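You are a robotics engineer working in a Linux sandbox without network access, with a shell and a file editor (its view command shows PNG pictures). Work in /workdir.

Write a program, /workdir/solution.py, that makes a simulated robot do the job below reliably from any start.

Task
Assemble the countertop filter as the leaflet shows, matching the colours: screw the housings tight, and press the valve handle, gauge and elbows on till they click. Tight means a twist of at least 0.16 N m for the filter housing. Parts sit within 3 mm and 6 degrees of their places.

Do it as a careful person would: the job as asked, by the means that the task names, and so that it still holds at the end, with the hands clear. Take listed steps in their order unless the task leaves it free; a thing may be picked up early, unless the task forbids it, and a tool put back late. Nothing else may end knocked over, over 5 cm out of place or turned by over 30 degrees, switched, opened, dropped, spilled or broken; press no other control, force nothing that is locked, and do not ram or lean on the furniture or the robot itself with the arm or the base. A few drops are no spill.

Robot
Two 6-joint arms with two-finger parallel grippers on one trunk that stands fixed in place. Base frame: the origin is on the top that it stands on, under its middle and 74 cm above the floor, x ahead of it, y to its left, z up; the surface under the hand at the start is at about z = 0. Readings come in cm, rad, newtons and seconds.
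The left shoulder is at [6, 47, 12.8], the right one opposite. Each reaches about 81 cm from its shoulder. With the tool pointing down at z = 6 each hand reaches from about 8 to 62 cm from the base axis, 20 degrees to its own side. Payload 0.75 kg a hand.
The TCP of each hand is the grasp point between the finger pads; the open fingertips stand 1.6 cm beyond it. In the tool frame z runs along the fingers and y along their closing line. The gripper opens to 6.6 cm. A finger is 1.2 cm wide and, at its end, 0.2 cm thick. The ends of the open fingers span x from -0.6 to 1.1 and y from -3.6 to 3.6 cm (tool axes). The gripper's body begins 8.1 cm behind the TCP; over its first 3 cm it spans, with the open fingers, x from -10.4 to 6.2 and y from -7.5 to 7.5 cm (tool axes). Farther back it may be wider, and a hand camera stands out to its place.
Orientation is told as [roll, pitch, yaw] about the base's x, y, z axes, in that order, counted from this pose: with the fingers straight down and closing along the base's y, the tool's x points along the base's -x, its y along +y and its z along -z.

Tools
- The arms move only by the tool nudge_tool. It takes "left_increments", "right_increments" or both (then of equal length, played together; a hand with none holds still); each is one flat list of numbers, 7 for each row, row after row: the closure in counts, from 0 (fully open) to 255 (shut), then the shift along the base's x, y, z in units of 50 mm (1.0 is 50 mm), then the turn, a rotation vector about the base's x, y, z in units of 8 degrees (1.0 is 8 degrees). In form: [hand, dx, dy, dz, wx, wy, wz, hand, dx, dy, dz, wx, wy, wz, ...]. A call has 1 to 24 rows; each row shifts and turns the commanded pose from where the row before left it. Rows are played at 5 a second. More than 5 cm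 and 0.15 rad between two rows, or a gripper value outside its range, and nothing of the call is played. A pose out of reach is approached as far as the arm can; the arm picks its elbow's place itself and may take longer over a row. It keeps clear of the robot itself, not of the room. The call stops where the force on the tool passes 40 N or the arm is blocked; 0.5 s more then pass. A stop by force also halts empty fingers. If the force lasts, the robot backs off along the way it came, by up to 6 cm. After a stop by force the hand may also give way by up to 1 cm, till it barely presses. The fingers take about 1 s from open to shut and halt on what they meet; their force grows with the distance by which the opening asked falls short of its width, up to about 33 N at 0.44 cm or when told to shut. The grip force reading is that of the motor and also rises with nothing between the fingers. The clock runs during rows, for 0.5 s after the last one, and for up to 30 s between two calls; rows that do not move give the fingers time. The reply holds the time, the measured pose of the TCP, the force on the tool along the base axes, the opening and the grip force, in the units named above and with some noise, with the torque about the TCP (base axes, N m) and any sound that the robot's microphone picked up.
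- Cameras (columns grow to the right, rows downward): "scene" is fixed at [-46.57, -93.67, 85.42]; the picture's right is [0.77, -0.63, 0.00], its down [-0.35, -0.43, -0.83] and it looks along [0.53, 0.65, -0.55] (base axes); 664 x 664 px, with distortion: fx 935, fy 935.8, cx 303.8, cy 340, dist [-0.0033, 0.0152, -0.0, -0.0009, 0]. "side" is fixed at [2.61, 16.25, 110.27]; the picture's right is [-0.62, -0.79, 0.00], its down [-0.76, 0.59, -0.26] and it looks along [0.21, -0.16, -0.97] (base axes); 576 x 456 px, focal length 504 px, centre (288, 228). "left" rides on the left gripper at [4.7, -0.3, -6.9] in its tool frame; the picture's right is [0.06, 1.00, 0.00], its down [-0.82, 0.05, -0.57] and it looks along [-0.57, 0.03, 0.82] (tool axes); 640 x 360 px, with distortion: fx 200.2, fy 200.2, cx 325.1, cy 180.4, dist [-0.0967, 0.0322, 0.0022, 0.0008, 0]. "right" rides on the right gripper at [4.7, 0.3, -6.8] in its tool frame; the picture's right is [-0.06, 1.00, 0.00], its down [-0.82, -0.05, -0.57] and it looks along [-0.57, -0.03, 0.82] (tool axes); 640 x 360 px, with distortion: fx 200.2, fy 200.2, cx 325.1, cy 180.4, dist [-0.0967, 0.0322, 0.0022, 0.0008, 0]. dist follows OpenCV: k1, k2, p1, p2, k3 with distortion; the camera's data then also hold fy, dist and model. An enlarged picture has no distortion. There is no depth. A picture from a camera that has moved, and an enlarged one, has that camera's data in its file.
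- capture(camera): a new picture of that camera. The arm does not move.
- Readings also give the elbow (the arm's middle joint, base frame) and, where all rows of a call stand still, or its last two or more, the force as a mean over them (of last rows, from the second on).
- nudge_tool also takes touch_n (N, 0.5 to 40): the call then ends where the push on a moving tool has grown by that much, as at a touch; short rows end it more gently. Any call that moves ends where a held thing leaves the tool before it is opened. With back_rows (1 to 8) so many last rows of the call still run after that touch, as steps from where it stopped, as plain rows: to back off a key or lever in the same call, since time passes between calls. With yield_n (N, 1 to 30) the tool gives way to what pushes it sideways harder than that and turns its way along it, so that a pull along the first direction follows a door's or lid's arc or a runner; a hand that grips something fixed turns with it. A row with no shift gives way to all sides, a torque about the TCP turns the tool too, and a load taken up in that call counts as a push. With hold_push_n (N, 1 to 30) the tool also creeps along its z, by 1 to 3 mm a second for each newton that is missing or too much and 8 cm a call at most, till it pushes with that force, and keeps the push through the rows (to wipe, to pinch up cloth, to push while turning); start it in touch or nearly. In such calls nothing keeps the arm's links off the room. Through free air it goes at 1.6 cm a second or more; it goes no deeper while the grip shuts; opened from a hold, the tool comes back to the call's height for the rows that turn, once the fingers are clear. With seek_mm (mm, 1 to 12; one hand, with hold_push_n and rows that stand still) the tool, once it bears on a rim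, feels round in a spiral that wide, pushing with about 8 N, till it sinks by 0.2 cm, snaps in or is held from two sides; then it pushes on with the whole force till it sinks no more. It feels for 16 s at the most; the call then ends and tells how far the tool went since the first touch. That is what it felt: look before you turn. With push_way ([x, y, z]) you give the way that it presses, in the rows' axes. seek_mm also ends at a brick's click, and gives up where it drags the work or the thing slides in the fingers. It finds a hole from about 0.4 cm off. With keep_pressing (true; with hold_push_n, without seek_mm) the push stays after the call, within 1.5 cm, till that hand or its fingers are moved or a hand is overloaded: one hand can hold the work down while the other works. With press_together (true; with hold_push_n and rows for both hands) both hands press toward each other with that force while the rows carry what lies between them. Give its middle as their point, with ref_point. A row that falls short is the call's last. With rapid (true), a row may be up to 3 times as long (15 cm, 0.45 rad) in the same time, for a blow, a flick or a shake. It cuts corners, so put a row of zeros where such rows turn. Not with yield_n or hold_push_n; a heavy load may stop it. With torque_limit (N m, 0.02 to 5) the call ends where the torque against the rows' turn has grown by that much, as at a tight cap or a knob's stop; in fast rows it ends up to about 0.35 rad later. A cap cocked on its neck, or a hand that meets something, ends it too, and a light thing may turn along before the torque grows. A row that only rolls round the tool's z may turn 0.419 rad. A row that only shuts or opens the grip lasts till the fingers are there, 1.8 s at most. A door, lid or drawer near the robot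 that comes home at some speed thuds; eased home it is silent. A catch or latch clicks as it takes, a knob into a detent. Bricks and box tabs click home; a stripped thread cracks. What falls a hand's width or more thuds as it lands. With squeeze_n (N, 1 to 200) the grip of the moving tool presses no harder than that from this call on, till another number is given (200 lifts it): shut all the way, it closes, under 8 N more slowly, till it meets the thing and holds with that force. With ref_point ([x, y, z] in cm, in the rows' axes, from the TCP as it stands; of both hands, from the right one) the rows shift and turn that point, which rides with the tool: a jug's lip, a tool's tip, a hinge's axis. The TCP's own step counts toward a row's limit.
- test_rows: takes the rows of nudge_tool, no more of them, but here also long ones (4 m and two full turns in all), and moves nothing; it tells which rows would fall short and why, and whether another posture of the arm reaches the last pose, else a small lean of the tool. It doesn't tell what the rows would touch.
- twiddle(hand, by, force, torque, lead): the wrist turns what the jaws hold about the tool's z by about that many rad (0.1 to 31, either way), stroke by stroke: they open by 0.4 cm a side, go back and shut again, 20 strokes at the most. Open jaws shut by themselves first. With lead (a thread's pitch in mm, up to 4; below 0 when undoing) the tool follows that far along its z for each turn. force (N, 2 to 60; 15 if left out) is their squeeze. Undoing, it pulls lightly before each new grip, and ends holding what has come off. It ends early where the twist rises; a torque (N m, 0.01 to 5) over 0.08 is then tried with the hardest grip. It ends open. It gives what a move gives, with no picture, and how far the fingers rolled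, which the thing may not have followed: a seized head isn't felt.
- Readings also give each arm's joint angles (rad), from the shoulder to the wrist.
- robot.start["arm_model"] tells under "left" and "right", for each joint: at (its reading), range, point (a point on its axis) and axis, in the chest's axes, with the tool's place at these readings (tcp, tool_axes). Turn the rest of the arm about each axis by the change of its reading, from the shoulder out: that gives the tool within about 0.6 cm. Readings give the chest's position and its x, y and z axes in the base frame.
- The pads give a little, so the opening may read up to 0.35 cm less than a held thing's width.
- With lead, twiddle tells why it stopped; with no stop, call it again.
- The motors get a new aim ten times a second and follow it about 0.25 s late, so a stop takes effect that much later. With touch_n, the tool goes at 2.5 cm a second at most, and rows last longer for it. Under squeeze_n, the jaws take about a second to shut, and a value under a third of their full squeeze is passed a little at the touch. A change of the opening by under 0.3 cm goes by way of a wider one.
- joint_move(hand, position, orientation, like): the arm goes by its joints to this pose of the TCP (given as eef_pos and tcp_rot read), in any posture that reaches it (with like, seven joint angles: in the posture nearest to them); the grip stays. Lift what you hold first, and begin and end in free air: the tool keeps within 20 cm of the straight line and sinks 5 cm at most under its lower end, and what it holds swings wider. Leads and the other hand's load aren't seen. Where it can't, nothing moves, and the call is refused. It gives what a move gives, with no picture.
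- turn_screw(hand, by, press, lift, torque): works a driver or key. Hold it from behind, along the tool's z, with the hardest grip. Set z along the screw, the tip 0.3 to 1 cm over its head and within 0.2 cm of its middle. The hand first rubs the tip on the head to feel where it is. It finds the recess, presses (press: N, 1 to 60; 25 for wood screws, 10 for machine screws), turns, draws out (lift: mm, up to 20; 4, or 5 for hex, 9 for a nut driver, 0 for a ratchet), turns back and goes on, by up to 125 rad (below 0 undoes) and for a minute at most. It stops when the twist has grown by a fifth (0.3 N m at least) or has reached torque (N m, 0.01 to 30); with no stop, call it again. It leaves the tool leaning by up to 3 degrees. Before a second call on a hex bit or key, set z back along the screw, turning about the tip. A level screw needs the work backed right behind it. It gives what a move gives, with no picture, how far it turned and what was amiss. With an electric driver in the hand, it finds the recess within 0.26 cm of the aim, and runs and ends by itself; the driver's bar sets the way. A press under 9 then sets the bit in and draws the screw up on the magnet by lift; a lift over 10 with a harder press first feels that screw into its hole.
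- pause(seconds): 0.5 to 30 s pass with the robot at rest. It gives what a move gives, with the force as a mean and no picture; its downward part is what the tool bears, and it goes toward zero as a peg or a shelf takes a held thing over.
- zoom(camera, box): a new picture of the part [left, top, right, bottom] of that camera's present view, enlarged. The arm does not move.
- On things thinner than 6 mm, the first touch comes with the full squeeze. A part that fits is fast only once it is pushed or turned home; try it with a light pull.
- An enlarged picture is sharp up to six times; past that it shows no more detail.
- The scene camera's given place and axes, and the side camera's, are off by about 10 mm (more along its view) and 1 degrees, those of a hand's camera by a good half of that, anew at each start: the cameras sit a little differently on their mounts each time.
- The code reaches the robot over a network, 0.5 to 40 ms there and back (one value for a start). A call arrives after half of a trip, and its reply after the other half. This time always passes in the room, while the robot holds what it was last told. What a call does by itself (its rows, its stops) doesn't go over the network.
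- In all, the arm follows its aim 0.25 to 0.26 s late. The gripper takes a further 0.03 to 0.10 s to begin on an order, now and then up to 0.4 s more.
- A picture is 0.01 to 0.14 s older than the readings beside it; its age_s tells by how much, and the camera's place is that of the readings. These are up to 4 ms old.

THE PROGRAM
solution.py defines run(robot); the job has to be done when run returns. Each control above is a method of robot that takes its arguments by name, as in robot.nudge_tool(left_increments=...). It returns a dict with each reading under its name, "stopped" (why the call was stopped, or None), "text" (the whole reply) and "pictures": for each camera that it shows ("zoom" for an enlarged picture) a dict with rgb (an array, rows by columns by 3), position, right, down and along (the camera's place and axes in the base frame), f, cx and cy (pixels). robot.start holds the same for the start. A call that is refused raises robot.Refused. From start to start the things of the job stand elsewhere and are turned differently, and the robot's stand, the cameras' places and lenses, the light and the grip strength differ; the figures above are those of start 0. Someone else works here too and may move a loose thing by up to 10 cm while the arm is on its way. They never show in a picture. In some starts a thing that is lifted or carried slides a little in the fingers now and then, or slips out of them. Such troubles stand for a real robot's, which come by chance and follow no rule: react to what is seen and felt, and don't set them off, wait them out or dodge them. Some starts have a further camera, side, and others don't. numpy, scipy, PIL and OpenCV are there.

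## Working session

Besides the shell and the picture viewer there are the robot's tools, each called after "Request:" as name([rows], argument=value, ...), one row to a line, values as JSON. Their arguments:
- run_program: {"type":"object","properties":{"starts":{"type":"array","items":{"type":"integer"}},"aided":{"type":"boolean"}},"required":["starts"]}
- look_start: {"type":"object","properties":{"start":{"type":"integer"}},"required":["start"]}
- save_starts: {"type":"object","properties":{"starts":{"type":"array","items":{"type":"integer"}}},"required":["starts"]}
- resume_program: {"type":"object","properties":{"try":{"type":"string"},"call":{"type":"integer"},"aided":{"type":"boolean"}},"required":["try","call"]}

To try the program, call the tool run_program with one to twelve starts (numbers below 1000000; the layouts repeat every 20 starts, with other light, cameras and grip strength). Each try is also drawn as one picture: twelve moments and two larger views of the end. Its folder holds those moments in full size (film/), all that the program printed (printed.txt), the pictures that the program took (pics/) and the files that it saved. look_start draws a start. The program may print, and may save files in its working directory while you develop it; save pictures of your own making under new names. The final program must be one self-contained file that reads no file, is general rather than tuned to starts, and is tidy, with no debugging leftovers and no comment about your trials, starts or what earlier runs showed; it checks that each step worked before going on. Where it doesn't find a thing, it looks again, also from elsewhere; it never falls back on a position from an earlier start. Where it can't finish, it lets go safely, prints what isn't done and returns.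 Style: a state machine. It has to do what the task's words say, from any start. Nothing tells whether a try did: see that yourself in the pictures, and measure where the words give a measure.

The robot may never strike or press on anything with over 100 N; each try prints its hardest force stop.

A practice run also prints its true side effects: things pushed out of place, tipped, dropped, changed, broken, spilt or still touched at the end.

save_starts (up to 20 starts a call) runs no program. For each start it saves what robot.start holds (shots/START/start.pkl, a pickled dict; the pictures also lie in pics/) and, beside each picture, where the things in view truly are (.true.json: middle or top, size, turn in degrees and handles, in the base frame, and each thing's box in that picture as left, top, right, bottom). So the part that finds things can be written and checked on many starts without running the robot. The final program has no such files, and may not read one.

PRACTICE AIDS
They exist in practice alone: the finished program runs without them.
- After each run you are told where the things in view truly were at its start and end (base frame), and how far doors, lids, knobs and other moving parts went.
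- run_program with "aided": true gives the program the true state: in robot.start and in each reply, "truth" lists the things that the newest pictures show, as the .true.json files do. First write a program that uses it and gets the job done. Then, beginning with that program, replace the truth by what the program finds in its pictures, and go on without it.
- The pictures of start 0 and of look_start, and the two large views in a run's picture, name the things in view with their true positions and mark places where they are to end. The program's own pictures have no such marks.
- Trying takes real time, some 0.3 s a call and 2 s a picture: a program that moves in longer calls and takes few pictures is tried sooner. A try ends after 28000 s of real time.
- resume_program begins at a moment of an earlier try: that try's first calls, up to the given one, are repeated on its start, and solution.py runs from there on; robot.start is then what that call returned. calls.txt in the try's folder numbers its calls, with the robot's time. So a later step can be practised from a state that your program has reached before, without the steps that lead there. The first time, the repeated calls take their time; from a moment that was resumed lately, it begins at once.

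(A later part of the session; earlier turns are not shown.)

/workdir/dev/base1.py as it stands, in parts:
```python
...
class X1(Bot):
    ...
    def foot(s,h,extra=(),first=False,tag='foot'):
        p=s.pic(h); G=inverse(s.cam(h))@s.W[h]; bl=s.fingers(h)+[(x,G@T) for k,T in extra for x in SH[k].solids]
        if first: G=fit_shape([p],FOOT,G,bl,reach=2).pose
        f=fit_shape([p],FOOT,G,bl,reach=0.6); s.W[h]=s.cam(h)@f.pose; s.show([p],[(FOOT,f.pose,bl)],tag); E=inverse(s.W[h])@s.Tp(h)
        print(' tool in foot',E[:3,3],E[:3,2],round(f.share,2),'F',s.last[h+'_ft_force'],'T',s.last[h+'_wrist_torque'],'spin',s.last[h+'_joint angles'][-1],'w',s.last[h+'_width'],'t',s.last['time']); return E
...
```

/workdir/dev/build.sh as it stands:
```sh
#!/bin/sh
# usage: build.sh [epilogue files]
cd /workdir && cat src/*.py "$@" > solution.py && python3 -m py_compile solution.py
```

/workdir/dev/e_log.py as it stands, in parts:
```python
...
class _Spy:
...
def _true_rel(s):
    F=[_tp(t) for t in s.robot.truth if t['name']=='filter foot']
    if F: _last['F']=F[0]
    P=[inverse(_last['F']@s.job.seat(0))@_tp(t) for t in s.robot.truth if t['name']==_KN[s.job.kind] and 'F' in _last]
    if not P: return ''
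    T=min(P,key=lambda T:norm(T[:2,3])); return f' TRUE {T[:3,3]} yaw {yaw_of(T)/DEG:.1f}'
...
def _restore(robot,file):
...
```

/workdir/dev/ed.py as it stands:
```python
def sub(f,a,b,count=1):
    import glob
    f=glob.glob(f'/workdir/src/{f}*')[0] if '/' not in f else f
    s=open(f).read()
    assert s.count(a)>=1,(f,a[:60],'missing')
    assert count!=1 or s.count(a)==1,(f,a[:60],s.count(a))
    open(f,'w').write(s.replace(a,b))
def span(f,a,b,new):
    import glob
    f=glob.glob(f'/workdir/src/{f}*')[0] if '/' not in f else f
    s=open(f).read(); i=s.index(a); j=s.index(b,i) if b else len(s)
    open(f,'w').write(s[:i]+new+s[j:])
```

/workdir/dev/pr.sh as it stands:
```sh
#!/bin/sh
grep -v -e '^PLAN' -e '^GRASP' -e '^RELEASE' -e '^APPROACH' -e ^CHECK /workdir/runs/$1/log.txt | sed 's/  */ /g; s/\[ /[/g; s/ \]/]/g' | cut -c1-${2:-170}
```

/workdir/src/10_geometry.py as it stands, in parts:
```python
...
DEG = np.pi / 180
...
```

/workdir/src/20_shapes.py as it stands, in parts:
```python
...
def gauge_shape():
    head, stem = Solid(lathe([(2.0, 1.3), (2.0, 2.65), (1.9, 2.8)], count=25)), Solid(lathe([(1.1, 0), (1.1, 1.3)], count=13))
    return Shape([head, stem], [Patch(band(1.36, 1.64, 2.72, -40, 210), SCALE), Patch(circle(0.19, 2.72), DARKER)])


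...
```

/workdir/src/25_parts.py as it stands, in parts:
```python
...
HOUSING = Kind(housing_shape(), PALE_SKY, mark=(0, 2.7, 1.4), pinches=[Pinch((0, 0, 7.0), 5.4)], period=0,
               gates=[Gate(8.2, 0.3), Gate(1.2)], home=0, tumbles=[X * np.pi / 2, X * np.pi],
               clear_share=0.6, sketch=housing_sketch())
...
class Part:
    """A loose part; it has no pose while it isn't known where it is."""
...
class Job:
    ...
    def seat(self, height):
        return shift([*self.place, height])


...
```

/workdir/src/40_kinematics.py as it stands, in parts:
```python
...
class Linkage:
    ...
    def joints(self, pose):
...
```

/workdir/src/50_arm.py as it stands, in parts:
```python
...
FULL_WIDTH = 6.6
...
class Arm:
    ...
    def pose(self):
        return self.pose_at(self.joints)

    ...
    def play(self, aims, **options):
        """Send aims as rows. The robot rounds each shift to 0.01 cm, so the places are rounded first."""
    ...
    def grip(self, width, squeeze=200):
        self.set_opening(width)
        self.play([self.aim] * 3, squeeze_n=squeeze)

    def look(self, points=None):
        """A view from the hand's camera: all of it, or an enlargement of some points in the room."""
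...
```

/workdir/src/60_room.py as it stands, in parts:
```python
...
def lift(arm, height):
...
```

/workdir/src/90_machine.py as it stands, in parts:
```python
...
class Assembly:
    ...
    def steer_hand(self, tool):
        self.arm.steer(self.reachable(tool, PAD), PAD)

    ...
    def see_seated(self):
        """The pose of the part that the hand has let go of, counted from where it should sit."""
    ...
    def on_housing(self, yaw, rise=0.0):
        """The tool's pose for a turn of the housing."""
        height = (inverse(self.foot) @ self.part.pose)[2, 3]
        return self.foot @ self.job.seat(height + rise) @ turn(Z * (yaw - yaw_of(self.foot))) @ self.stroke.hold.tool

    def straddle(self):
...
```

```bash
cd /workdir && dev/pr.sh 021_start0 | sed -n '/housing of the sed/,$p' | grep -v -e '^SCREW' | cut -c1-150| awk '/valve/{p=1} p||!/ part /'; cd dev; python3 ov.py 021_start0 400 349
```

```text
INSERT housing of the sediment cartridge call 104 t 186 real 232
 106 sight [0.08 0.09 11.1] tilt[-0.3 0.3] yaw 90.4 sh 0.72 foot 0.94/392 d 0.031 Fz -4 TRUE [0.04 0.05 11.1] yaw -104.0
 108 sight [0.01 -0.07 9.29] tilt[-0.3 0.4] yaw 90.2 sh 0.72 foot 0.92/391 d 0.029 Fz 2 TRUE [-0.06 -0.06 9.3] yaw -104.0
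 110 sight [0.04 -0.02 2.33] tilt[-0.3 0.2] yaw 90.3 sh 0.49 foot 0.87/401 d 0.020 Fz 1 TRUE [-0.06 -0.06 2.3] yaw -104.0
 112 sight [-0.02 -0.1 1.91] tilt[-0.2 0.4] yaw 90.1 sh 0.49 foot 0.85/394 d 0.021 Fz 1 TRUE [-0.06 -0.06 1.9] yaw -104.0
 114 sight [-0.04 -0.09 1.83] tilt[-0.2 0.3] yaw 90.1 sh 0.50 foot 0.83/384 d 0.021 Fz 1 TRUE [-0.06 -0.06 1.8] yaw -104.0
 116 sight [0.01 -0.03 1.52] tilt[-0.2 0.3] yaw 89.9 sh 0.49 foot 0.84/389 d 0.021 Fz 1 TRUE [-0.06 0.04 1.5] yaw -104.0
 118 sight [-0.01 0.03 0.87] tilt[0. -0.1] yaw 90.4 sh 0.58 foot 0.82/373 d 0.021 Fz 8 TRUE [-0.06 0.04 0.9] yaw -104.0
STRADDLE housing of the sediment cartridge call 120 t 210 real 267
 123 seated [0.03 -0.05 0.61] tilt[0.6 0.1] yaw -0.1 sh 0.64 foot 0.71/233 pad [-0.32 0.01 13.28] TRUE [-0.06 0.04 0.9] yaw -104.0
 125 seated [0.03 -0.03 0.84] tilt[0.2 0.1] yaw 1.0 sh 0.65 foot 0.64/201 pad [-0.06 0.01 10.78] TRUE [-0.06 0.04 0.9] yaw -104.0
 stroke right 5.5 lean 0
 127 seated [0.01 -0.04 0.87] tilt[0.3 0.2] yaw -0.9 sh 0.59 foot 0.64/185 pad [0.03 -0.11 8.07] TRUE [-0.06 0.04 0.9] yaw -104.0
 twist 0.06 F [-4.7 -6.1 -1.4] turned 5.5 fast False
 135 seated [0. -0.04 0.66] tilt[0.5 0.1] yaw 1.0 sh 0.58 foot 0.59/153 pad [0. 0.13 7.89] TRUE [-0.06 0.04 0.7] yaw -59.0
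 twist 0.01 F [-3.4 -2.6 -1.2] turned 11.0 fast False
 143 seated [0.02 -0.03 0.34] tilt[0.4 -0.1] yaw 0.1 sh 0.56 foot 0.59/162 pad [-0.02 -0.04 7.88] TRUE [-0.06 0.04 0.4] yaw -14.0
 twist 0.08 F [-2.5 -3. -1.1] turned 16.5 fast False
 151 seated [-0.01 -0.04 0.08] tilt[0.4 0.] yaw -0.7 sh 0.54 foot 0.59/156 pad [0.04 -0.02 7.23] TRUE [-0.06 0.04 0.1] yaw 31.0
 ! 154 stopped in row 20 (right hand): the torque grew by the amount asked; the commanded pose is now the measured one None ['stopped in row 20 (right
 twist 0.33 F [-2.5 -0.7 -1.2] turned 22.0 fast False
TIGHTEN housing of the sediment cartridge call 154 t 311 real 391
 twist 0.38 F [-2.3 -2.5 -2.2] turned 22.0 fast True
 159 seated [-0.08 0.02 -0.13] tilt[0.6 -0.2] yaw 0.1 sh 0.78 foot 0.82/397 pad [0.12 0.2 12.7] TRUE [-0.06 0.04 0.] yaw -103.0
 plan right w 5.4 lean 0 eff 0.4=0.0+0.4 from [36.4 -17.2 0.1] to SEAT[29.5 -5.5 3.]
 plan right w 5.4 lean 0 eff 0.4=0.0+0.4 from [20. -22.2 -0.] to SEAT[29.5 -5.5 3.]
 170 held w 5.25 dev [-0.1 -0. -0.01][-0.3 -0.2 1.4] sh 0.84
INSERT housing of the carbon cartridge call 170 t 342 real 431
 172 sight [-0.15 0.14 11.17] tilt[0. -0.1] yaw -44.8 sh 0.62 foot 0.70/238 d 0.037 Fz -4 TRUE [-0.25 0.09 11.2] yaw -148.0
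 174 sight [0.01 -0.05 9.4] tilt[-0.4 -0.] yaw -45.1 sh 0.65 foot 0.68/246 d 0.035 Fz 1 TRUE [-0.05 0. 9.4] yaw -148.0
 176 sight [-0.09 0.09 2.56] tilt[-0.1 0.1] yaw -44.8 sh 0.61 foot 0.51/199 d 0.026 Fz 1 TRUE [-0.15 0.1 2.6] yaw -148.0
 178 sight [0.01 0.01 1.65] tilt[-0.2 0.5] yaw -45.1 sh 0.62 foot 0.58/216 d 0.024 Fz 0 TRUE [-0.05 0.1 1.7] yaw -148.0
 180 sight [-0.02 -0.04 0.88] tilt[0.2 0.2] yaw -44.6 sh 0.69 foot 0.59/211 d 0.022 Fz 10 TRUE [-0.05 0. 0.9] yaw -147.0
STRADDLE housing of the carbon cartridge call 182 t 360 real 457
 184 seated [0.01 -0.01 0.82] tilt[-0.2 -0.2] yaw 0.4 sh 0.68 foot 0.71/252 pad [-0.07 -0.04 13.45] TRUE [-0.05 0. 0.9] yaw -147.0
 186 seated [0.01 -0.01 0.82] tilt[-0.1 0.1] yaw 0.0 sh 0.62 foot 0.66/208 pad [-0.02 -0.01 11.14] TRUE [-0.05 0. 0.9] yaw -147.0
 stroke right 5.2 lean 0
 188 seated [0. -0.01 0.86] tilt[-0. 0.3] yaw 0.3 sh 0.58 foot 0.67/190 pad [-0.03 -0.03 8.3] TRUE [-0.05 0. 0.9] yaw -147.0
 twist 0.04 F [3. 6.6 -0.1] turned 5.2 fast False
 196 seated [-0.01 -0.01 0.61] tilt[-0.1 0.3] yaw 0.8 sh 0.55 foot 0.66/185 pad [-0. -0.05 7.72] TRUE [-0.05 0. 0.7] yaw -87.0
 twist 0.04 F [0.9 2.6 -0.9] turned 10.5 fast False
 204 seated [-0. -0.01 0.34] tilt[-0.1 0.4] yaw -0.6 sh 0.52 foot 0.70/185 pad [0. 0.07 7.5] TRUE [-0.05 0. 0.4] yaw -28.0
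 twist 0.04 F [3.2 6. -0.2] turned 15.7 fast False
 212 seated [-0. -0.01 0.12] tilt[0. 0.3] yaw 0.4 sh 0.52 foot 0.70/185 pad [0.04 -0.04 7.09] TRUE [-0.05 0. 0.2] yaw 33.0
 ! 216 stopped in row 19 (right hand): the held thing left the tool; the commanded pose is now the measured one None ['stopped in row 19 (right hand):
 twist 0.01 F [2.4 7.4 -1.6] turned 20.9 fast False
TIGHTEN housing of the carbon cartridge call 216 t 458 real 575
 twist 0.17 F [3.9 11.6 -1.9] turned 20.9 fast False
STRADDLE housing of the carbon cartridge call 230 t 473 real 598
 233 seated [0.02 -0.02 -0.07] tilt[-0.3 0.] yaw 0.1 sh 0.65 foot 0.76/267 pad [-0.25 -0.08 12.59] TRUE [-0.05 0. 0.] yaw -148.0
 235 seated [0.01 0. -0.07] tilt[-0.2 -0.2] yaw -0.7 sh 0.57 foot 0.70/227 pad [0.01 -0.1 10.27] TRUE [-0.05 0. 0.] yaw -148.0
 stroke right 5.2 lean 0
 237 seated [0.02 -0. -0.07] tilt[-0.2 0.3] yaw 0.5 sh 0.51 foot 0.70/195 pad [0.01 -0.06 7.43] TRUE [-0.05 0. 0.] yaw -148.0
 ! 240 stopped in row 2 (right hand): the torque grew by the amount asked; the commanded pose is now the measured one None ['stopped in row 2 (right h
 twist 0.34 F [0.4 0.6 -1.1] turned 26.2 fast False
TIGHTEN housing of the carbon cartridge call 240 t 492 real 618
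 twist 0.36 F [1.4 3. 0.9] turned 26.2 fast True
 248 seated [0.01 -0.01 -0.05] tilt[-0.3 0.1] yaw -0.4 sh 0.65 foot 0.77/264 pad [0.03 0.11 12.19] TRUE [-0.05 0. 0.] yaw -144.0
 plan right w 5.4 lean 0 eff 0.7=0.0+0.6 from [36.6 -17.1 -0.] to SEAT[20.6 -5. 3.]
 258 held w 5.22 dev [-0.05 0. 0.02][0.3 0.1 -0.1] sh 0.80
INSERT housing of the ceramic cartridge call 258 t 521 real 653
 260 sight [0.3 -0.16 11.1] tilt[-0.5 0.1] yaw -164.7 sh 0.73 foot 0.56/140 d 0.043 Fz 1 TRUE [0.28 -0.22 11.2] yaw 92.0
 262 sight [-0. -0.02 9.37] tilt[0.2 -0.] yaw -165.1 sh 0.75 foot 0.57/156 d 0.039 Fz 1 TRUE [0.07 -0.13 9.5] yaw 92.0
 264 sight [-0.04 -0.01 2.52] tilt[0.3 -0.1] yaw -165.3 sh 0.66 foot 0.72/208 d 0.028 Fz 1 TRUE [-0.03 -0.14 2.6] yaw 92.0
 266 sight [0.06 0.05 1.72] tilt[0. 0.1] yaw -164.8 sh 0.64 foot 0.76/220 d 0.027 Fz 1 TRUE [0.07 -0.03 1.8] yaw 92.0
 268 sight [0.04 0.02 1.58] tilt[0.1 0.1] yaw -165.0 sh 0.62 foot 0.77/220 d 0.027 Fz 1 TRUE [0.07 -0.13 1.7] yaw 92.0
 270 sight [-0.03 0.01 0.83] tilt[-0. 0.3] yaw -164.9 sh 0.69 foot 0.82/234 d 0.025 Fz 7 TRUE [-0.03 -0.04 0.9] yaw 92.0
STRADDLE housing of the ceramic cartridge call 272 t 540 real 679
 275 seated [-0.09 -0.05 -0.04] tilt[0.7 0.2] yaw 0.7 sh 0.60 foot 0.82/174 pad [-0.23 -0.17 13.34] TRUE [-0.03 -0.04 0.9] yaw 92.0
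 277 seated [-0.03 -0.01 0.76] tilt[-0. -0.3] yaw -0.6 sh 0.57 foot 0.79/180 pad [-0.05 -0.1 10.23] TRUE [-0.03 -0.04 0.9] yaw 92.0
 stroke right 5.5 lean 0
 279 seated [-0.01 -0. 0.82] tilt[-0.2 -0.2] yaw 0.4 sh 0.44 foot 0.84/188 pad [-0.03 -0.07 8.33] TRUE [-0.03 -0.04 0.9] yaw 92.0
 twist 0.03 F [-0.8 -1.3 -0.1] turned 5.5 fast False
 287 seated [-0. -0. 0.6] tilt[-0.1 0.] yaw 0.9 sh 0.44 foot 0.87/194 pad [-0.08 -0.07 7.93] TRUE [-0.03 -0.04 0.7] yaw 137.0
 twist 0.04 F [-0.9 -2.7 0.4] turned 11.0 fast False
 295 seated [-0. 0. 0.34] tilt[-0.1 -0.] yaw 1.2 sh 0.43 foot 0.89/194 pad [-0.05 -0.01 7.55] TRUE [-0.03 -0.04 0.4] yaw -178.0
 twist 0.09 F [-1.7 -4.4 -1.1] turned 16.5 fast False
 303 seated [-0.01 0.01 0.07] tilt[-0.2 -0.2] yaw 0.4 sh 0.43 foot 0.87/191 pad [0.03 0.04 7.15] TRUE [-0.03 -0.04 0.1] yaw -133.0
 ! 306 stopped in row 19 (right hand): the torque grew by the amount asked; the commanded pose is now the measured one None ['stopped in row 19 (right
 twist 0.33 F [0.7 0.7 3.9] turned 22.0 fast False
TIGHTEN housing of the ceramic cartridge call 306 t 636 real 792
 twist 0.38 F [0.8 0. 0.3] turned 22.0 fast True
 316 seated [0. 0.03 -0.1] tilt[-0.3 -0.5] yaw -0.3 sh 0.76 foot 0.77/258 pad [0.08 0.15 12.18] TRUE [-0.03 -0.04 0.] yaw 93.0
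 plan right w 4.4 lean 5 eff 4.0=1.4+2.6 from [18.8 -14. 0.2] to SEAT[34.4 1.2 3.5]
 329 held w 4.29 dev [0.33 0.01 0.33][-0.2 2.4 -0.3] sh 0.97
INSERT valve handle call 329 t 658 real 826
 332 sight [-0.26 -0.34 5.54] tilt[1.3 3.1] yaw 0.5 sh 0.94 foot 0.82/244 d 0.024 Fz 2 TRUE [-0.27 -0.35 5.5] yaw 0.0
 334 sight [-0.14 -0.2 3.02] tilt[-0.2 0.7] yaw -0.3 sh 0.93 foot 0.75/244 d 0.020 Fz 0 TRUE [-0.17 -0.25 3.] yaw -1.0
 336 sight [0.17 -0. 1.69] tilt[-0.8 -0.4] yaw 0.4 sh 0.92 foot 0.75/251 d 0.019 Fz 0 TRUE [0.12 -0.03 1.6] yaw 0.0
 338 sight [0.09 0.07 1.83] tilt[-0.7 -0.8] yaw 0.3 sh 0.94 foot 0.75/253 d 0.019 Fz -1 TRUE [0.02 -0.04 1.8] yaw 0.0
 340 sight [0. -0.1 1.8] tilt[-0.5 -0.5] yaw 0.1 sh 0.94 foot 0.72/238 d 0.020 Fz -1 TRUE [0.02 -0.14 1.8] yaw 0.0
 342 sight [-0.02 -0.02 2.05] tilt[-0.7 -0.8] yaw -0.2 sh 0.94 foot 0.77/256 d 0.019 Fz 0 TRUE [-0.08 -0.04 2.] yaw -1.0
 344 sight [-0.06 -0.05 0.88] tilt[-0. -0.6] yaw 0.4 sh 0.90 foot 0.75/234 d 0.021 Fz -1 TRUE [-0.08 -0.14 0.8] yaw 0.0
PRESS valve handle call 344 t 677 real 853
 ! 345 None snap ['heard: snap']
 twist 0.04 F [-4.4 -9.6 -4.8] turned 0.0 fast True
 349 seated [-0.02 0. 0.03] tilt[0.1 0.5] yaw -0.1 sh 0.95 foot 0.73/246 pad [-0.07 0.13 4.74] TRUE [0.02 -0.04 0.5] yaw -1.0
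 plan left w 4.0 lean -10 eff 1.3=0.3+0.9 from [21.7 20.9 0.1] to SEAT[25.5 1.6 3.5]
 352 part [21.68 20.91 0.11] tilt[0. -0.1] yaw 119.6 sh 0.00 miss [-0.85 0.12 4.86]
gauge, approach: the part isn't where it was
RECOVER gauge call 352 t 695 real 873
FINISH gauge call 352 t 695 real 873
Not done: gauge, red elbow, blue elbow
```

View /workdir/v/a.png

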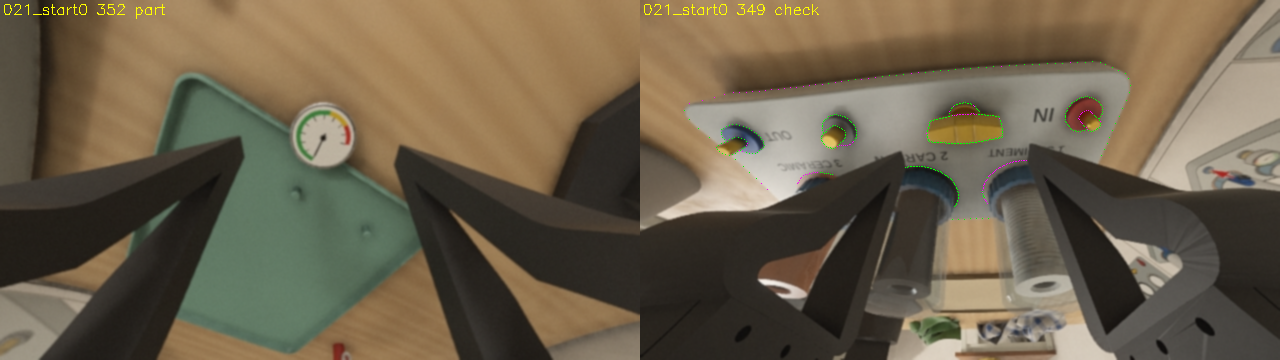

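```bash
cd /workdir/dev && ls ../runs/021_start0/*.pkl && python3 - <<'E'
from ed import *
sub('20','(2.0, 2.65), (1.9, 2.8)]','(2.0, 2.72)]')
E
cat > e_x.py <<'E'

def run(robot):
    spy=_Spy(robot); s=_restore(spy,'/workdir/runs/021_start0/state316_choose.pkl'); out=_sys.stdout; _sys.stdout=open('log.txt','w',buffering=1)
    for job in s.room.jobs[3:6][::-1]:
        s.job=job; job.done=False; s.part=Part(HOUSING,s.room.foot@job.seat(0)); s.straddle(); s.see_seated(); a=s.arm
        s.steer_hand(s.on_housing(s.stroke.start-0.8)); s.see_seated(); a.grip(0); q0=a.joints[5]
        def st(d,n):
            L=[]
            for _ in range(n):
                try: a.play([a.aim+[0,0,0,0,0,d]]*3)
                except Halted: pass
                L.append(f'{(a.joints[5]-q0)/DEG:.1f}:{a.torque@a.pose[:3,2]:.2f}')
            a.look(); print(d,*L,'w',a.width,_true_rel(s))
        st(0,1); st(-0.006,22); st(0.008,30); st(-0.008,30); st(0.012,20)
        a.grip(FULL_WIDTH); s.see_seated(); lift(a,18); s.see_seated(); job.done=True
    _sys.stdout=out
E
./build.sh dev/e_log.py dev/e_x.py
```

```text
../runs/021_start0/rec.pkl
../runs/021_start0/start.pkl
../runs/021_start0/state159_choose.pkl
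../runs/021_start0/state248_choose.pkl
../runs/021_start0/state27_choose.pkl
../runs/021_start0/state316_choose.pkl
../runs/021_start0/state349_choose.pkl
../runs/021_start0/state352_recover.pkl
../runs/021_start0/state52_choose.pkl
../runs/021_start0/state72_choose.pkl
../runs/021_start0/state94_choose.pkl
```

Request:
resume_program(try="021_start0", call=316, aided=true)

```text
start 0: the program ran to its end; ended at 1039 s after 363 calls; force stops 0; side effects: none; picture: runs/022_start0/film.png
truly, at the start (base frame, cm): filter foot middle [29.8, -2.7, 2.7], turned 177.0 degrees; sediment cartridge middle [28.6, 18.0, 4.5], turned 111.0 degrees; carbon cartridge middle [41.2, 18.5, 4.5], turned -157.0 degrees; ceramic cartridge middle [45.6, 25.9, 4.5], turned 139.0 degrees; filter housing middle [36.7, -17.0, 4.7], turned -104.0 degrees; filter housing middle [27.9, -47.1, 5.1], turned 162.0 degrees; filter housing middle [20.4, -22.2, 4.7], turned 6.0 degrees; valve handle middle [19.1, -14.0, 0.8], turned 7.0 degrees; pressure gauge middle [21.7, 21.1, 1.4], turned 147.0 degrees; red elbow middle [45.5, 39.8, 1.6], turned -81.0 degrees; blue elbow middle [16.4, 9.8, 1.6], turned 104.0 degrees; teal parts tray middle [36.3, 23.0, 0.7], turned -90.0 degrees; filter leaflet middle [61.3, -7.7, 13.3], turned -90.0 degrees; beige parts tray middle [32.8, -41.7, 0.6], turned -93.0 degrees
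truly, at the end (base frame, cm): filter foot middle [29.8, -2.8, 2.7], turned 177.0 degrees; sediment cartridge middle [38.4, -6.1, 7.1], turned 80.0 degrees; carbon cartridge middle [29.7, -5.6, 7.1], turned 165.0 degrees; ceramic cartridge middle [20.9, -5.1, 7.1], turned 84.0 degrees; filter housing middle [20.9, -5.1, 7.7], turned -91.0 degrees; filter housing middle [38.4, -6.0, 7.7], turned 73.0 degrees; filter housing middle [29.7, -5.6, 7.7], turned 30.0 degrees; valve handle middle [19.1, -14.0, 0.8], turned 7.0 degrees; pressure gauge middle [21.7, 21.1, 1.4], turned 147.0 degrees; red elbow middle [45.5, 39.8, 1.6], turned -81.0 degrees; blue elbow middle [16.4, 9.8, 1.6], turned 104.0 degrees; filter leaflet middle [61.3, -7.7, 13.3], turned -90.0 degrees; teal parts tray middle [36.3, 23.0, 0.7], turned -90.0 degrees; beige parts tray middle [32.8, -41.7, 0.6], turned -93.0 degrees
```

```bash
cd /workdir; ls runs | tail -1; dev/pr.sh $(ls runs | tail -1) 420
```

```text
022_start0
STRADDLE housing of the ceramic cartridge call 316 t 0 real 765
 318 seated [-0.01 0. -0.14] tilt[0.1 -0.2] yaw 0.1 sh 0.53 foot 0.76/178 pad [-0.23 -0.17 12.42] TRUE [-0.03 -0.04 0.] yaw 93.0
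 320 seated [-0.01 -0.01 -0.16] tilt[-0. -0.2] yaw -0.9 sh 0.55 foot 0.80/182 pad [-0.05 -0.03 10.13] TRUE [-0.03 -0.04 0.] yaw 93.0
 stroke right 5.5 lean 0
 322 seated [0. 0.01 -0.07] tilt[-0.2 -0.2] yaw 0.1 sh 0.41 foot 0.84/194 pad [-0.06 -0.08 7.45] TRUE [-0.03 -0.04 0.] yaw 93.0
 324 seated [0. 0.01 -0.04] tilt[-0.3 -0.2] yaw -0.1 sh 0.46 foot 0.89/184 pad [0.05 0.12 6.76] TRUE [-0.03 -0.04 0.] yaw 93.0
0 0.0:-0.15 w 5.31 TRUE [-0.03 -0.04 0.] yaw 93.0
-0.006 0.0:-0.02 0.0:0.14 0.0:0.14 -0.2:0.31 -0.4:0.33 -0.8:0.34 -1.2:0.34 -1.4:0.36 -1.8:0.37 -2.1:0.39 -2.5:0.34 -2.8:0.33 -3.2:0.36 -3.5:0.35 -3.7:0.34 -4.5:0.34 -4.5:0.33 -4.9:0.35 -5.3:0.36 -5.5:0.35 -5.9:0.30 -6.4:0.34 w 5.31 TRUE [-0.03 -0.04 0.] yaw 99.0
0.008 -6.4:0.25 -6.4:0.18 -6.3:-0.14 -6.2:-0.35 -5.5:-0.36 -5.4:-0.36 -4.7:-0.31 -4.7:-0.36 -4.1:-0.37 -3.4:-0.39 -2.7:-0.36 -2.7:-0.36 -2.5:-0.33 -1.7:-0.37 -1.0:-0.37 -1.0:-0.35 -0.8:-0.38 0.1:-0.37 0.8:-0.37 0.9:-0.35 1.2:-0.34 1.5:-0.44 1.8:-0.63 2.2:-0.58 2.6:-0.57 3.3:-0.60 4.2:-0.53 4.2:-0.53 4.7:-0.50 5.3:-0.47 w 5.28 TRUE [-0.03 -0.04 0.] yaw 92.0
-0.008 5.3:-0.41 5.3:-0.24 5.3:-0.09 5.3:-0.01 5.3:0.17 4.8:0.33 4.5:0.31 3.8:0.37 3.6:0.35 2.6:0.36 2.6:0.34 1.9:0.31 1.5:0.33 1.2:0.34 0.6:0.37 0.3:0.35 0.1:0.35 -0.8:0.30 -0.9:0.36 -1.7:0.36 -1.7:0.38 -2.7:0.31 -3.0:0.36 -3.5:0.34 -4.3:0.32 -4.4:0.35 -4.6:0.34 -5.5:0.26 -5.6:0.30 -6.5:0.29 w 5.28 TRUE [-0.03 -0.04 0.] yaw 103.0
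0.012 -6.5:0.09 -6.5:0.04 -6.1:-0.33 -5.6:-0.30 -4.7:-0.31 -4.3:-0.28 -3.4:-0.37 -2.4:-0.33 -1.7:-0.37 -1.2:-0.32 -0.9:-0.39 0.3:-0.34 0.7:-0.36 1.3:-0.35 2.3:-0.32 2.8:-0.37 3.7:-0.35 4.2:-0.35 4.4:-0.36 5.5:-0.41 w 5.28 TRUE [-0.03 -0.04 0.] yaw 92.0
 435 seated [-0. 0.02 -0.08] tilt[-0.4 -0.5] yaw 0.4 sh 0.49 foot 0.85/165 pad [0.2 0.08 6.66] TRUE [-0.03 -0.04 0.] yaw 92.0
 437 seated [-0.03 0.02 -0.25] tilt[-0.1 -0.3] yaw -0.4 sh 0.67 foot 0.81/183 pad [0.22 0.14 13.44] TRUE [-0.03 -0.04 0.] yaw 92.0
STRADDLE housing of the carbon cartridge call 437 t 776 real 997
 439 seated [-0. 0.02 -0.05] tilt[0.2 -0.4] yaw 0.7 sh 0.61 foot 0.71/197 pad [-0.22 0.07 12.46] TRUE [0.05 0.01 0.] yaw -144.0
 441 seated [0. 0.01 -0.07] tilt[0. -0.3] yaw -0.3 sh 0.58 foot 0.68/177 pad [0.03 -0.01 10.02] TRUE [0.05 0.01 0.] yaw -144.0
 stroke right 5.2 lean 0
 443 seated [0. 0.01 -0.05] tilt[-0.3 -0.4] yaw -1.2 sh 0.55 foot 0.74/174 pad [-0.06 -0.06 7.57] TRUE [0.05 0.01 0.] yaw -144.0
 445 seated [0.02 0.01 -0.02] tilt[-0.3 -0.3] yaw 1.5 sh 0.61 foot 0.70/215 pad [-0.03 -0.01 6.74] TRUE [0.05 0.01 0.] yaw -144.0
0 0.0:-0.12 w 5.28 TRUE [0.05 0.01 0.] yaw -144.0
-0.006 0.0:-0.02 -0.1:0.20 -0.1:0.21 -0.1:0.38 -0.4:0.36 -0.7:0.35 -1.5:0.34 -1.5:0.32 -1.6:0.36 -2.5:0.33 -2.5:0.36 -2.9:0.37 -3.1:0.37 -3.5:0.35 -3.9:0.33 -4.4:0.30 -4.7:0.32 -4.9:0.36 -5.4:0.30 -5.6:0.30 -6.0:0.30 -6.5:0.32 w 5.28 TRUE [0.05 0.01 0.] yaw -137.0
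0.008 -6.5:0.24 -6.5:0.11 -6.5:-0.12 -6.3:-0.28 -5.5:-0.35 -5.5:-0.28 -4.8:-0.33 -4.6:-0.32 -4.0:-0.29 -3.3:-0.32 -3.1:-0.28 -2.5:-0.35 -2.0:-0.32 -1.9:-0.33 -1.8:-0.39 -0.9:-0.33 -0.2:-0.35 0.3:-0.37 0.5:-0.35 0.8:-0.36 1.0:-0.35 2.1:-0.33 2.8:-0.35 2.8:-0.34 3.1:-0.37 3.3:-0.36 4.4:-0.35 4.5:-0.40 4.6:-0.33 5.5:-0.42 w 5.28 TRUE [0.05 0.01 0.] yaw -148.0
-0.008 5.5:-0.43 5.5:-0.18 5.5:-0.04 5.5:0.26 5.2:0.38 4.8:0.34 4.3:0.33 3.9:0.37 3.4:0.41 2.8:0.38 2.5:0.35 2.0:0.37 1.4:0.37 1.0:0.36 0.7:0.39 0.2:0.34 -0.4:0.31 -0.7:0.38 -1.3:0.34 -1.6:0.35 -2.2:0.34 -2.7:0.31 -3.1:0.30 -3.4:0.32 -4.2:0.32 -4.5:0.31 -4.8:0.30 -5.9:0.34 -5.9:0.30 -6.2:0.30 w 5.28 TRUE [0.05 0.01 0.] yaw -136.0
0.012 -6.2:0.27 -6.1:-0.11 -6.1:-0.18 -5.8:-0.28 -4.6:-0.29 -4.0:-0.29 -3.8:-0.32 -3.0:-0.32 -2.1:-0.30 -1.5:-0.33 -0.4:-0.35 0.0:-0.35 1.1:-0.35 1.3:-0.35 2.0:-0.35 3.0:-0.32 3.5:-0.32 3.9:-0.35 5.0:-0.35 5.3:-0.36 w 5.28 TRUE [0.05 0.01 0.] yaw -147.0
 556 seated [0.02 0.02 -0.01] tilt[-0.2 -0.5] yaw 0.6 sh 0.64 foot 0.73/226 pad [0.01 0.05 6.69] TRUE [0.05 0.01 0.] yaw -147.0
 558 seated [0.02 0.01 -0.06] tilt[-0.2 -0.4] yaw 0.2 sh 0.70 foot 0.70/232 pad [0.04 0.18 13.61] TRUE [0.05 0.01 0.] yaw -147.0
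STRADDLE housing of the sediment cartridge call 558 t 906 real 1259
 560 seated [-0.02 0.01 -0.05] tilt[0.1 -0.3] yaw 1.1 sh 0.66 foot 0.65/174 pad [-0.15 0.03 12.45] TRUE [0.04 0.05 0.] yaw -103.0
 562 seated [-0.04 -0.02 -0.06] tilt[0. -0.3] yaw 0.4 sh 0.55 foot 0.65/166 pad [-0.03 -0.02 10.13] TRUE [0.04 0.05 0.] yaw -103.0
 stroke right 5.5 lean 0
 564 seated [-0.06 -0.01 -0.03] tilt[-0. -0.5] yaw 0.8 sh 0.49 foot 0.59/136 pad [0.04 0.05 7.25] TRUE [0.04 0.05 0.] yaw -103.0
 566 seated [-0.01 0.02 -0.04] tilt[-0.4 -0.5] yaw 1.3 sh 0.56 foot 0.54/166 pad [-0.03 -0. 6.98] TRUE [0.04 0.05 0.] yaw -103.0
0 0.0:0.01 w 5.31 TRUE [0.04 0.05 0.] yaw -103.0
-0.006 0.0:0.02 0.0:0.23 0.0:0.19 -0.3:0.34 -0.5:0.35 -1.0:0.35 -1.2:0.39 -1.8:0.39 -1.9:0.38 -2.2:0.35 -2.6:0.36 -3.0:0.34 -3.5:0.37 -3.7:0.35 -4.0:0.37 -4.4:0.37 -4.7:0.32 -5.0:0.36 -5.6:0.37 -5.8:0.32 -6.1:0.35 -6.6:0.37 w 5.31 TRUE [0.04 0.05 0.] yaw -97.0
0.008 -6.6:0.28 -6.6:0.18 -6.6:-0.09 -6.3:-0.30 -5.7:-0.32 -5.7:-0.33 -5.1:-0.33 -4.5:-0.37 -4.0:-0.37 -3.9:-0.36 -3.4:-0.32 -2.8:-0.36 -2.1:-0.32 -2.1:-0.32 -1.5:-0.34 -0.9:-0.38 -0.3:-0.34 -0.3:-0.35 0.3:-0.36 0.9:-0.37 1.2:-0.49 1.4:-0.59 2.0:-0.56 2.0:-0.56 3.0:-0.50 3.3:-0.54 3.9:-0.52 3.9:-0.55 4.8:-0.51 4.9:-0.54 w 5.28 TRUE [0.04 -0.05 0.] yaw -104.0
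-0.008 4.9:-0.52 4.9:-0.34 4.9:-0.21 4.9:-0.05 4.9:0.23 4.9:0.34 4.2:0.31 3.5:0.39 3.5:0.39 3.0:0.39 2.3:0.36 2.0:0.34 1.5:0.34 0.6:0.38 0.6:0.33 -0.2:0.36 -0.2:0.31 -0.7:0.33 -1.5:0.34 -1.7:0.36 -2.2:0.32 -3.1:0.33 -3.1:0.31 -3.8:0.34 -4.0:0.34 -4.7:0.34 -5.0:0.31 -5.6:0.32 -5.9:0.29 -6.7:0.27 w 5.28 TRUE [0.04 -0.05 0.] yaw -92.0
0.012 -6.7:0.10 -6.7:-0.14 -5.7:-0.24 -5.6:-0.32 -4.6:-0.33 -3.8:-0.26 -3.0:-0.34 -2.8:-0.32 -2.1:-0.33 -1.5:-0.34 -0.6:-0.33 0.1:-0.36 0.8:-0.38 1.5:-0.36 2.2:-0.35 2.9:-0.36 3.6:-0.33 4.3:-0.34 5.0:-0.35 5.5:-0.48 w 5.28 TRUE [0.04 -0.05 0.] yaw -104.0
 677 seated [-0. 0.02 -0.07] tilt[-0.6 -0.2] yaw 0.7 sh 0.58 foot 0.49/158 pad [-0.2 -0.02 6.96] TRUE [0.04 -0.05 0.] yaw -104.0
 679 seated [-0.03 0.04 -0.02] tilt[-0. -0.5] yaw -0.6 sh 0.75 foot 0.68/229 pad [-0.24 0.01 13.76] TRUE [0.04 -0.05 0.] yaw -104.0
```

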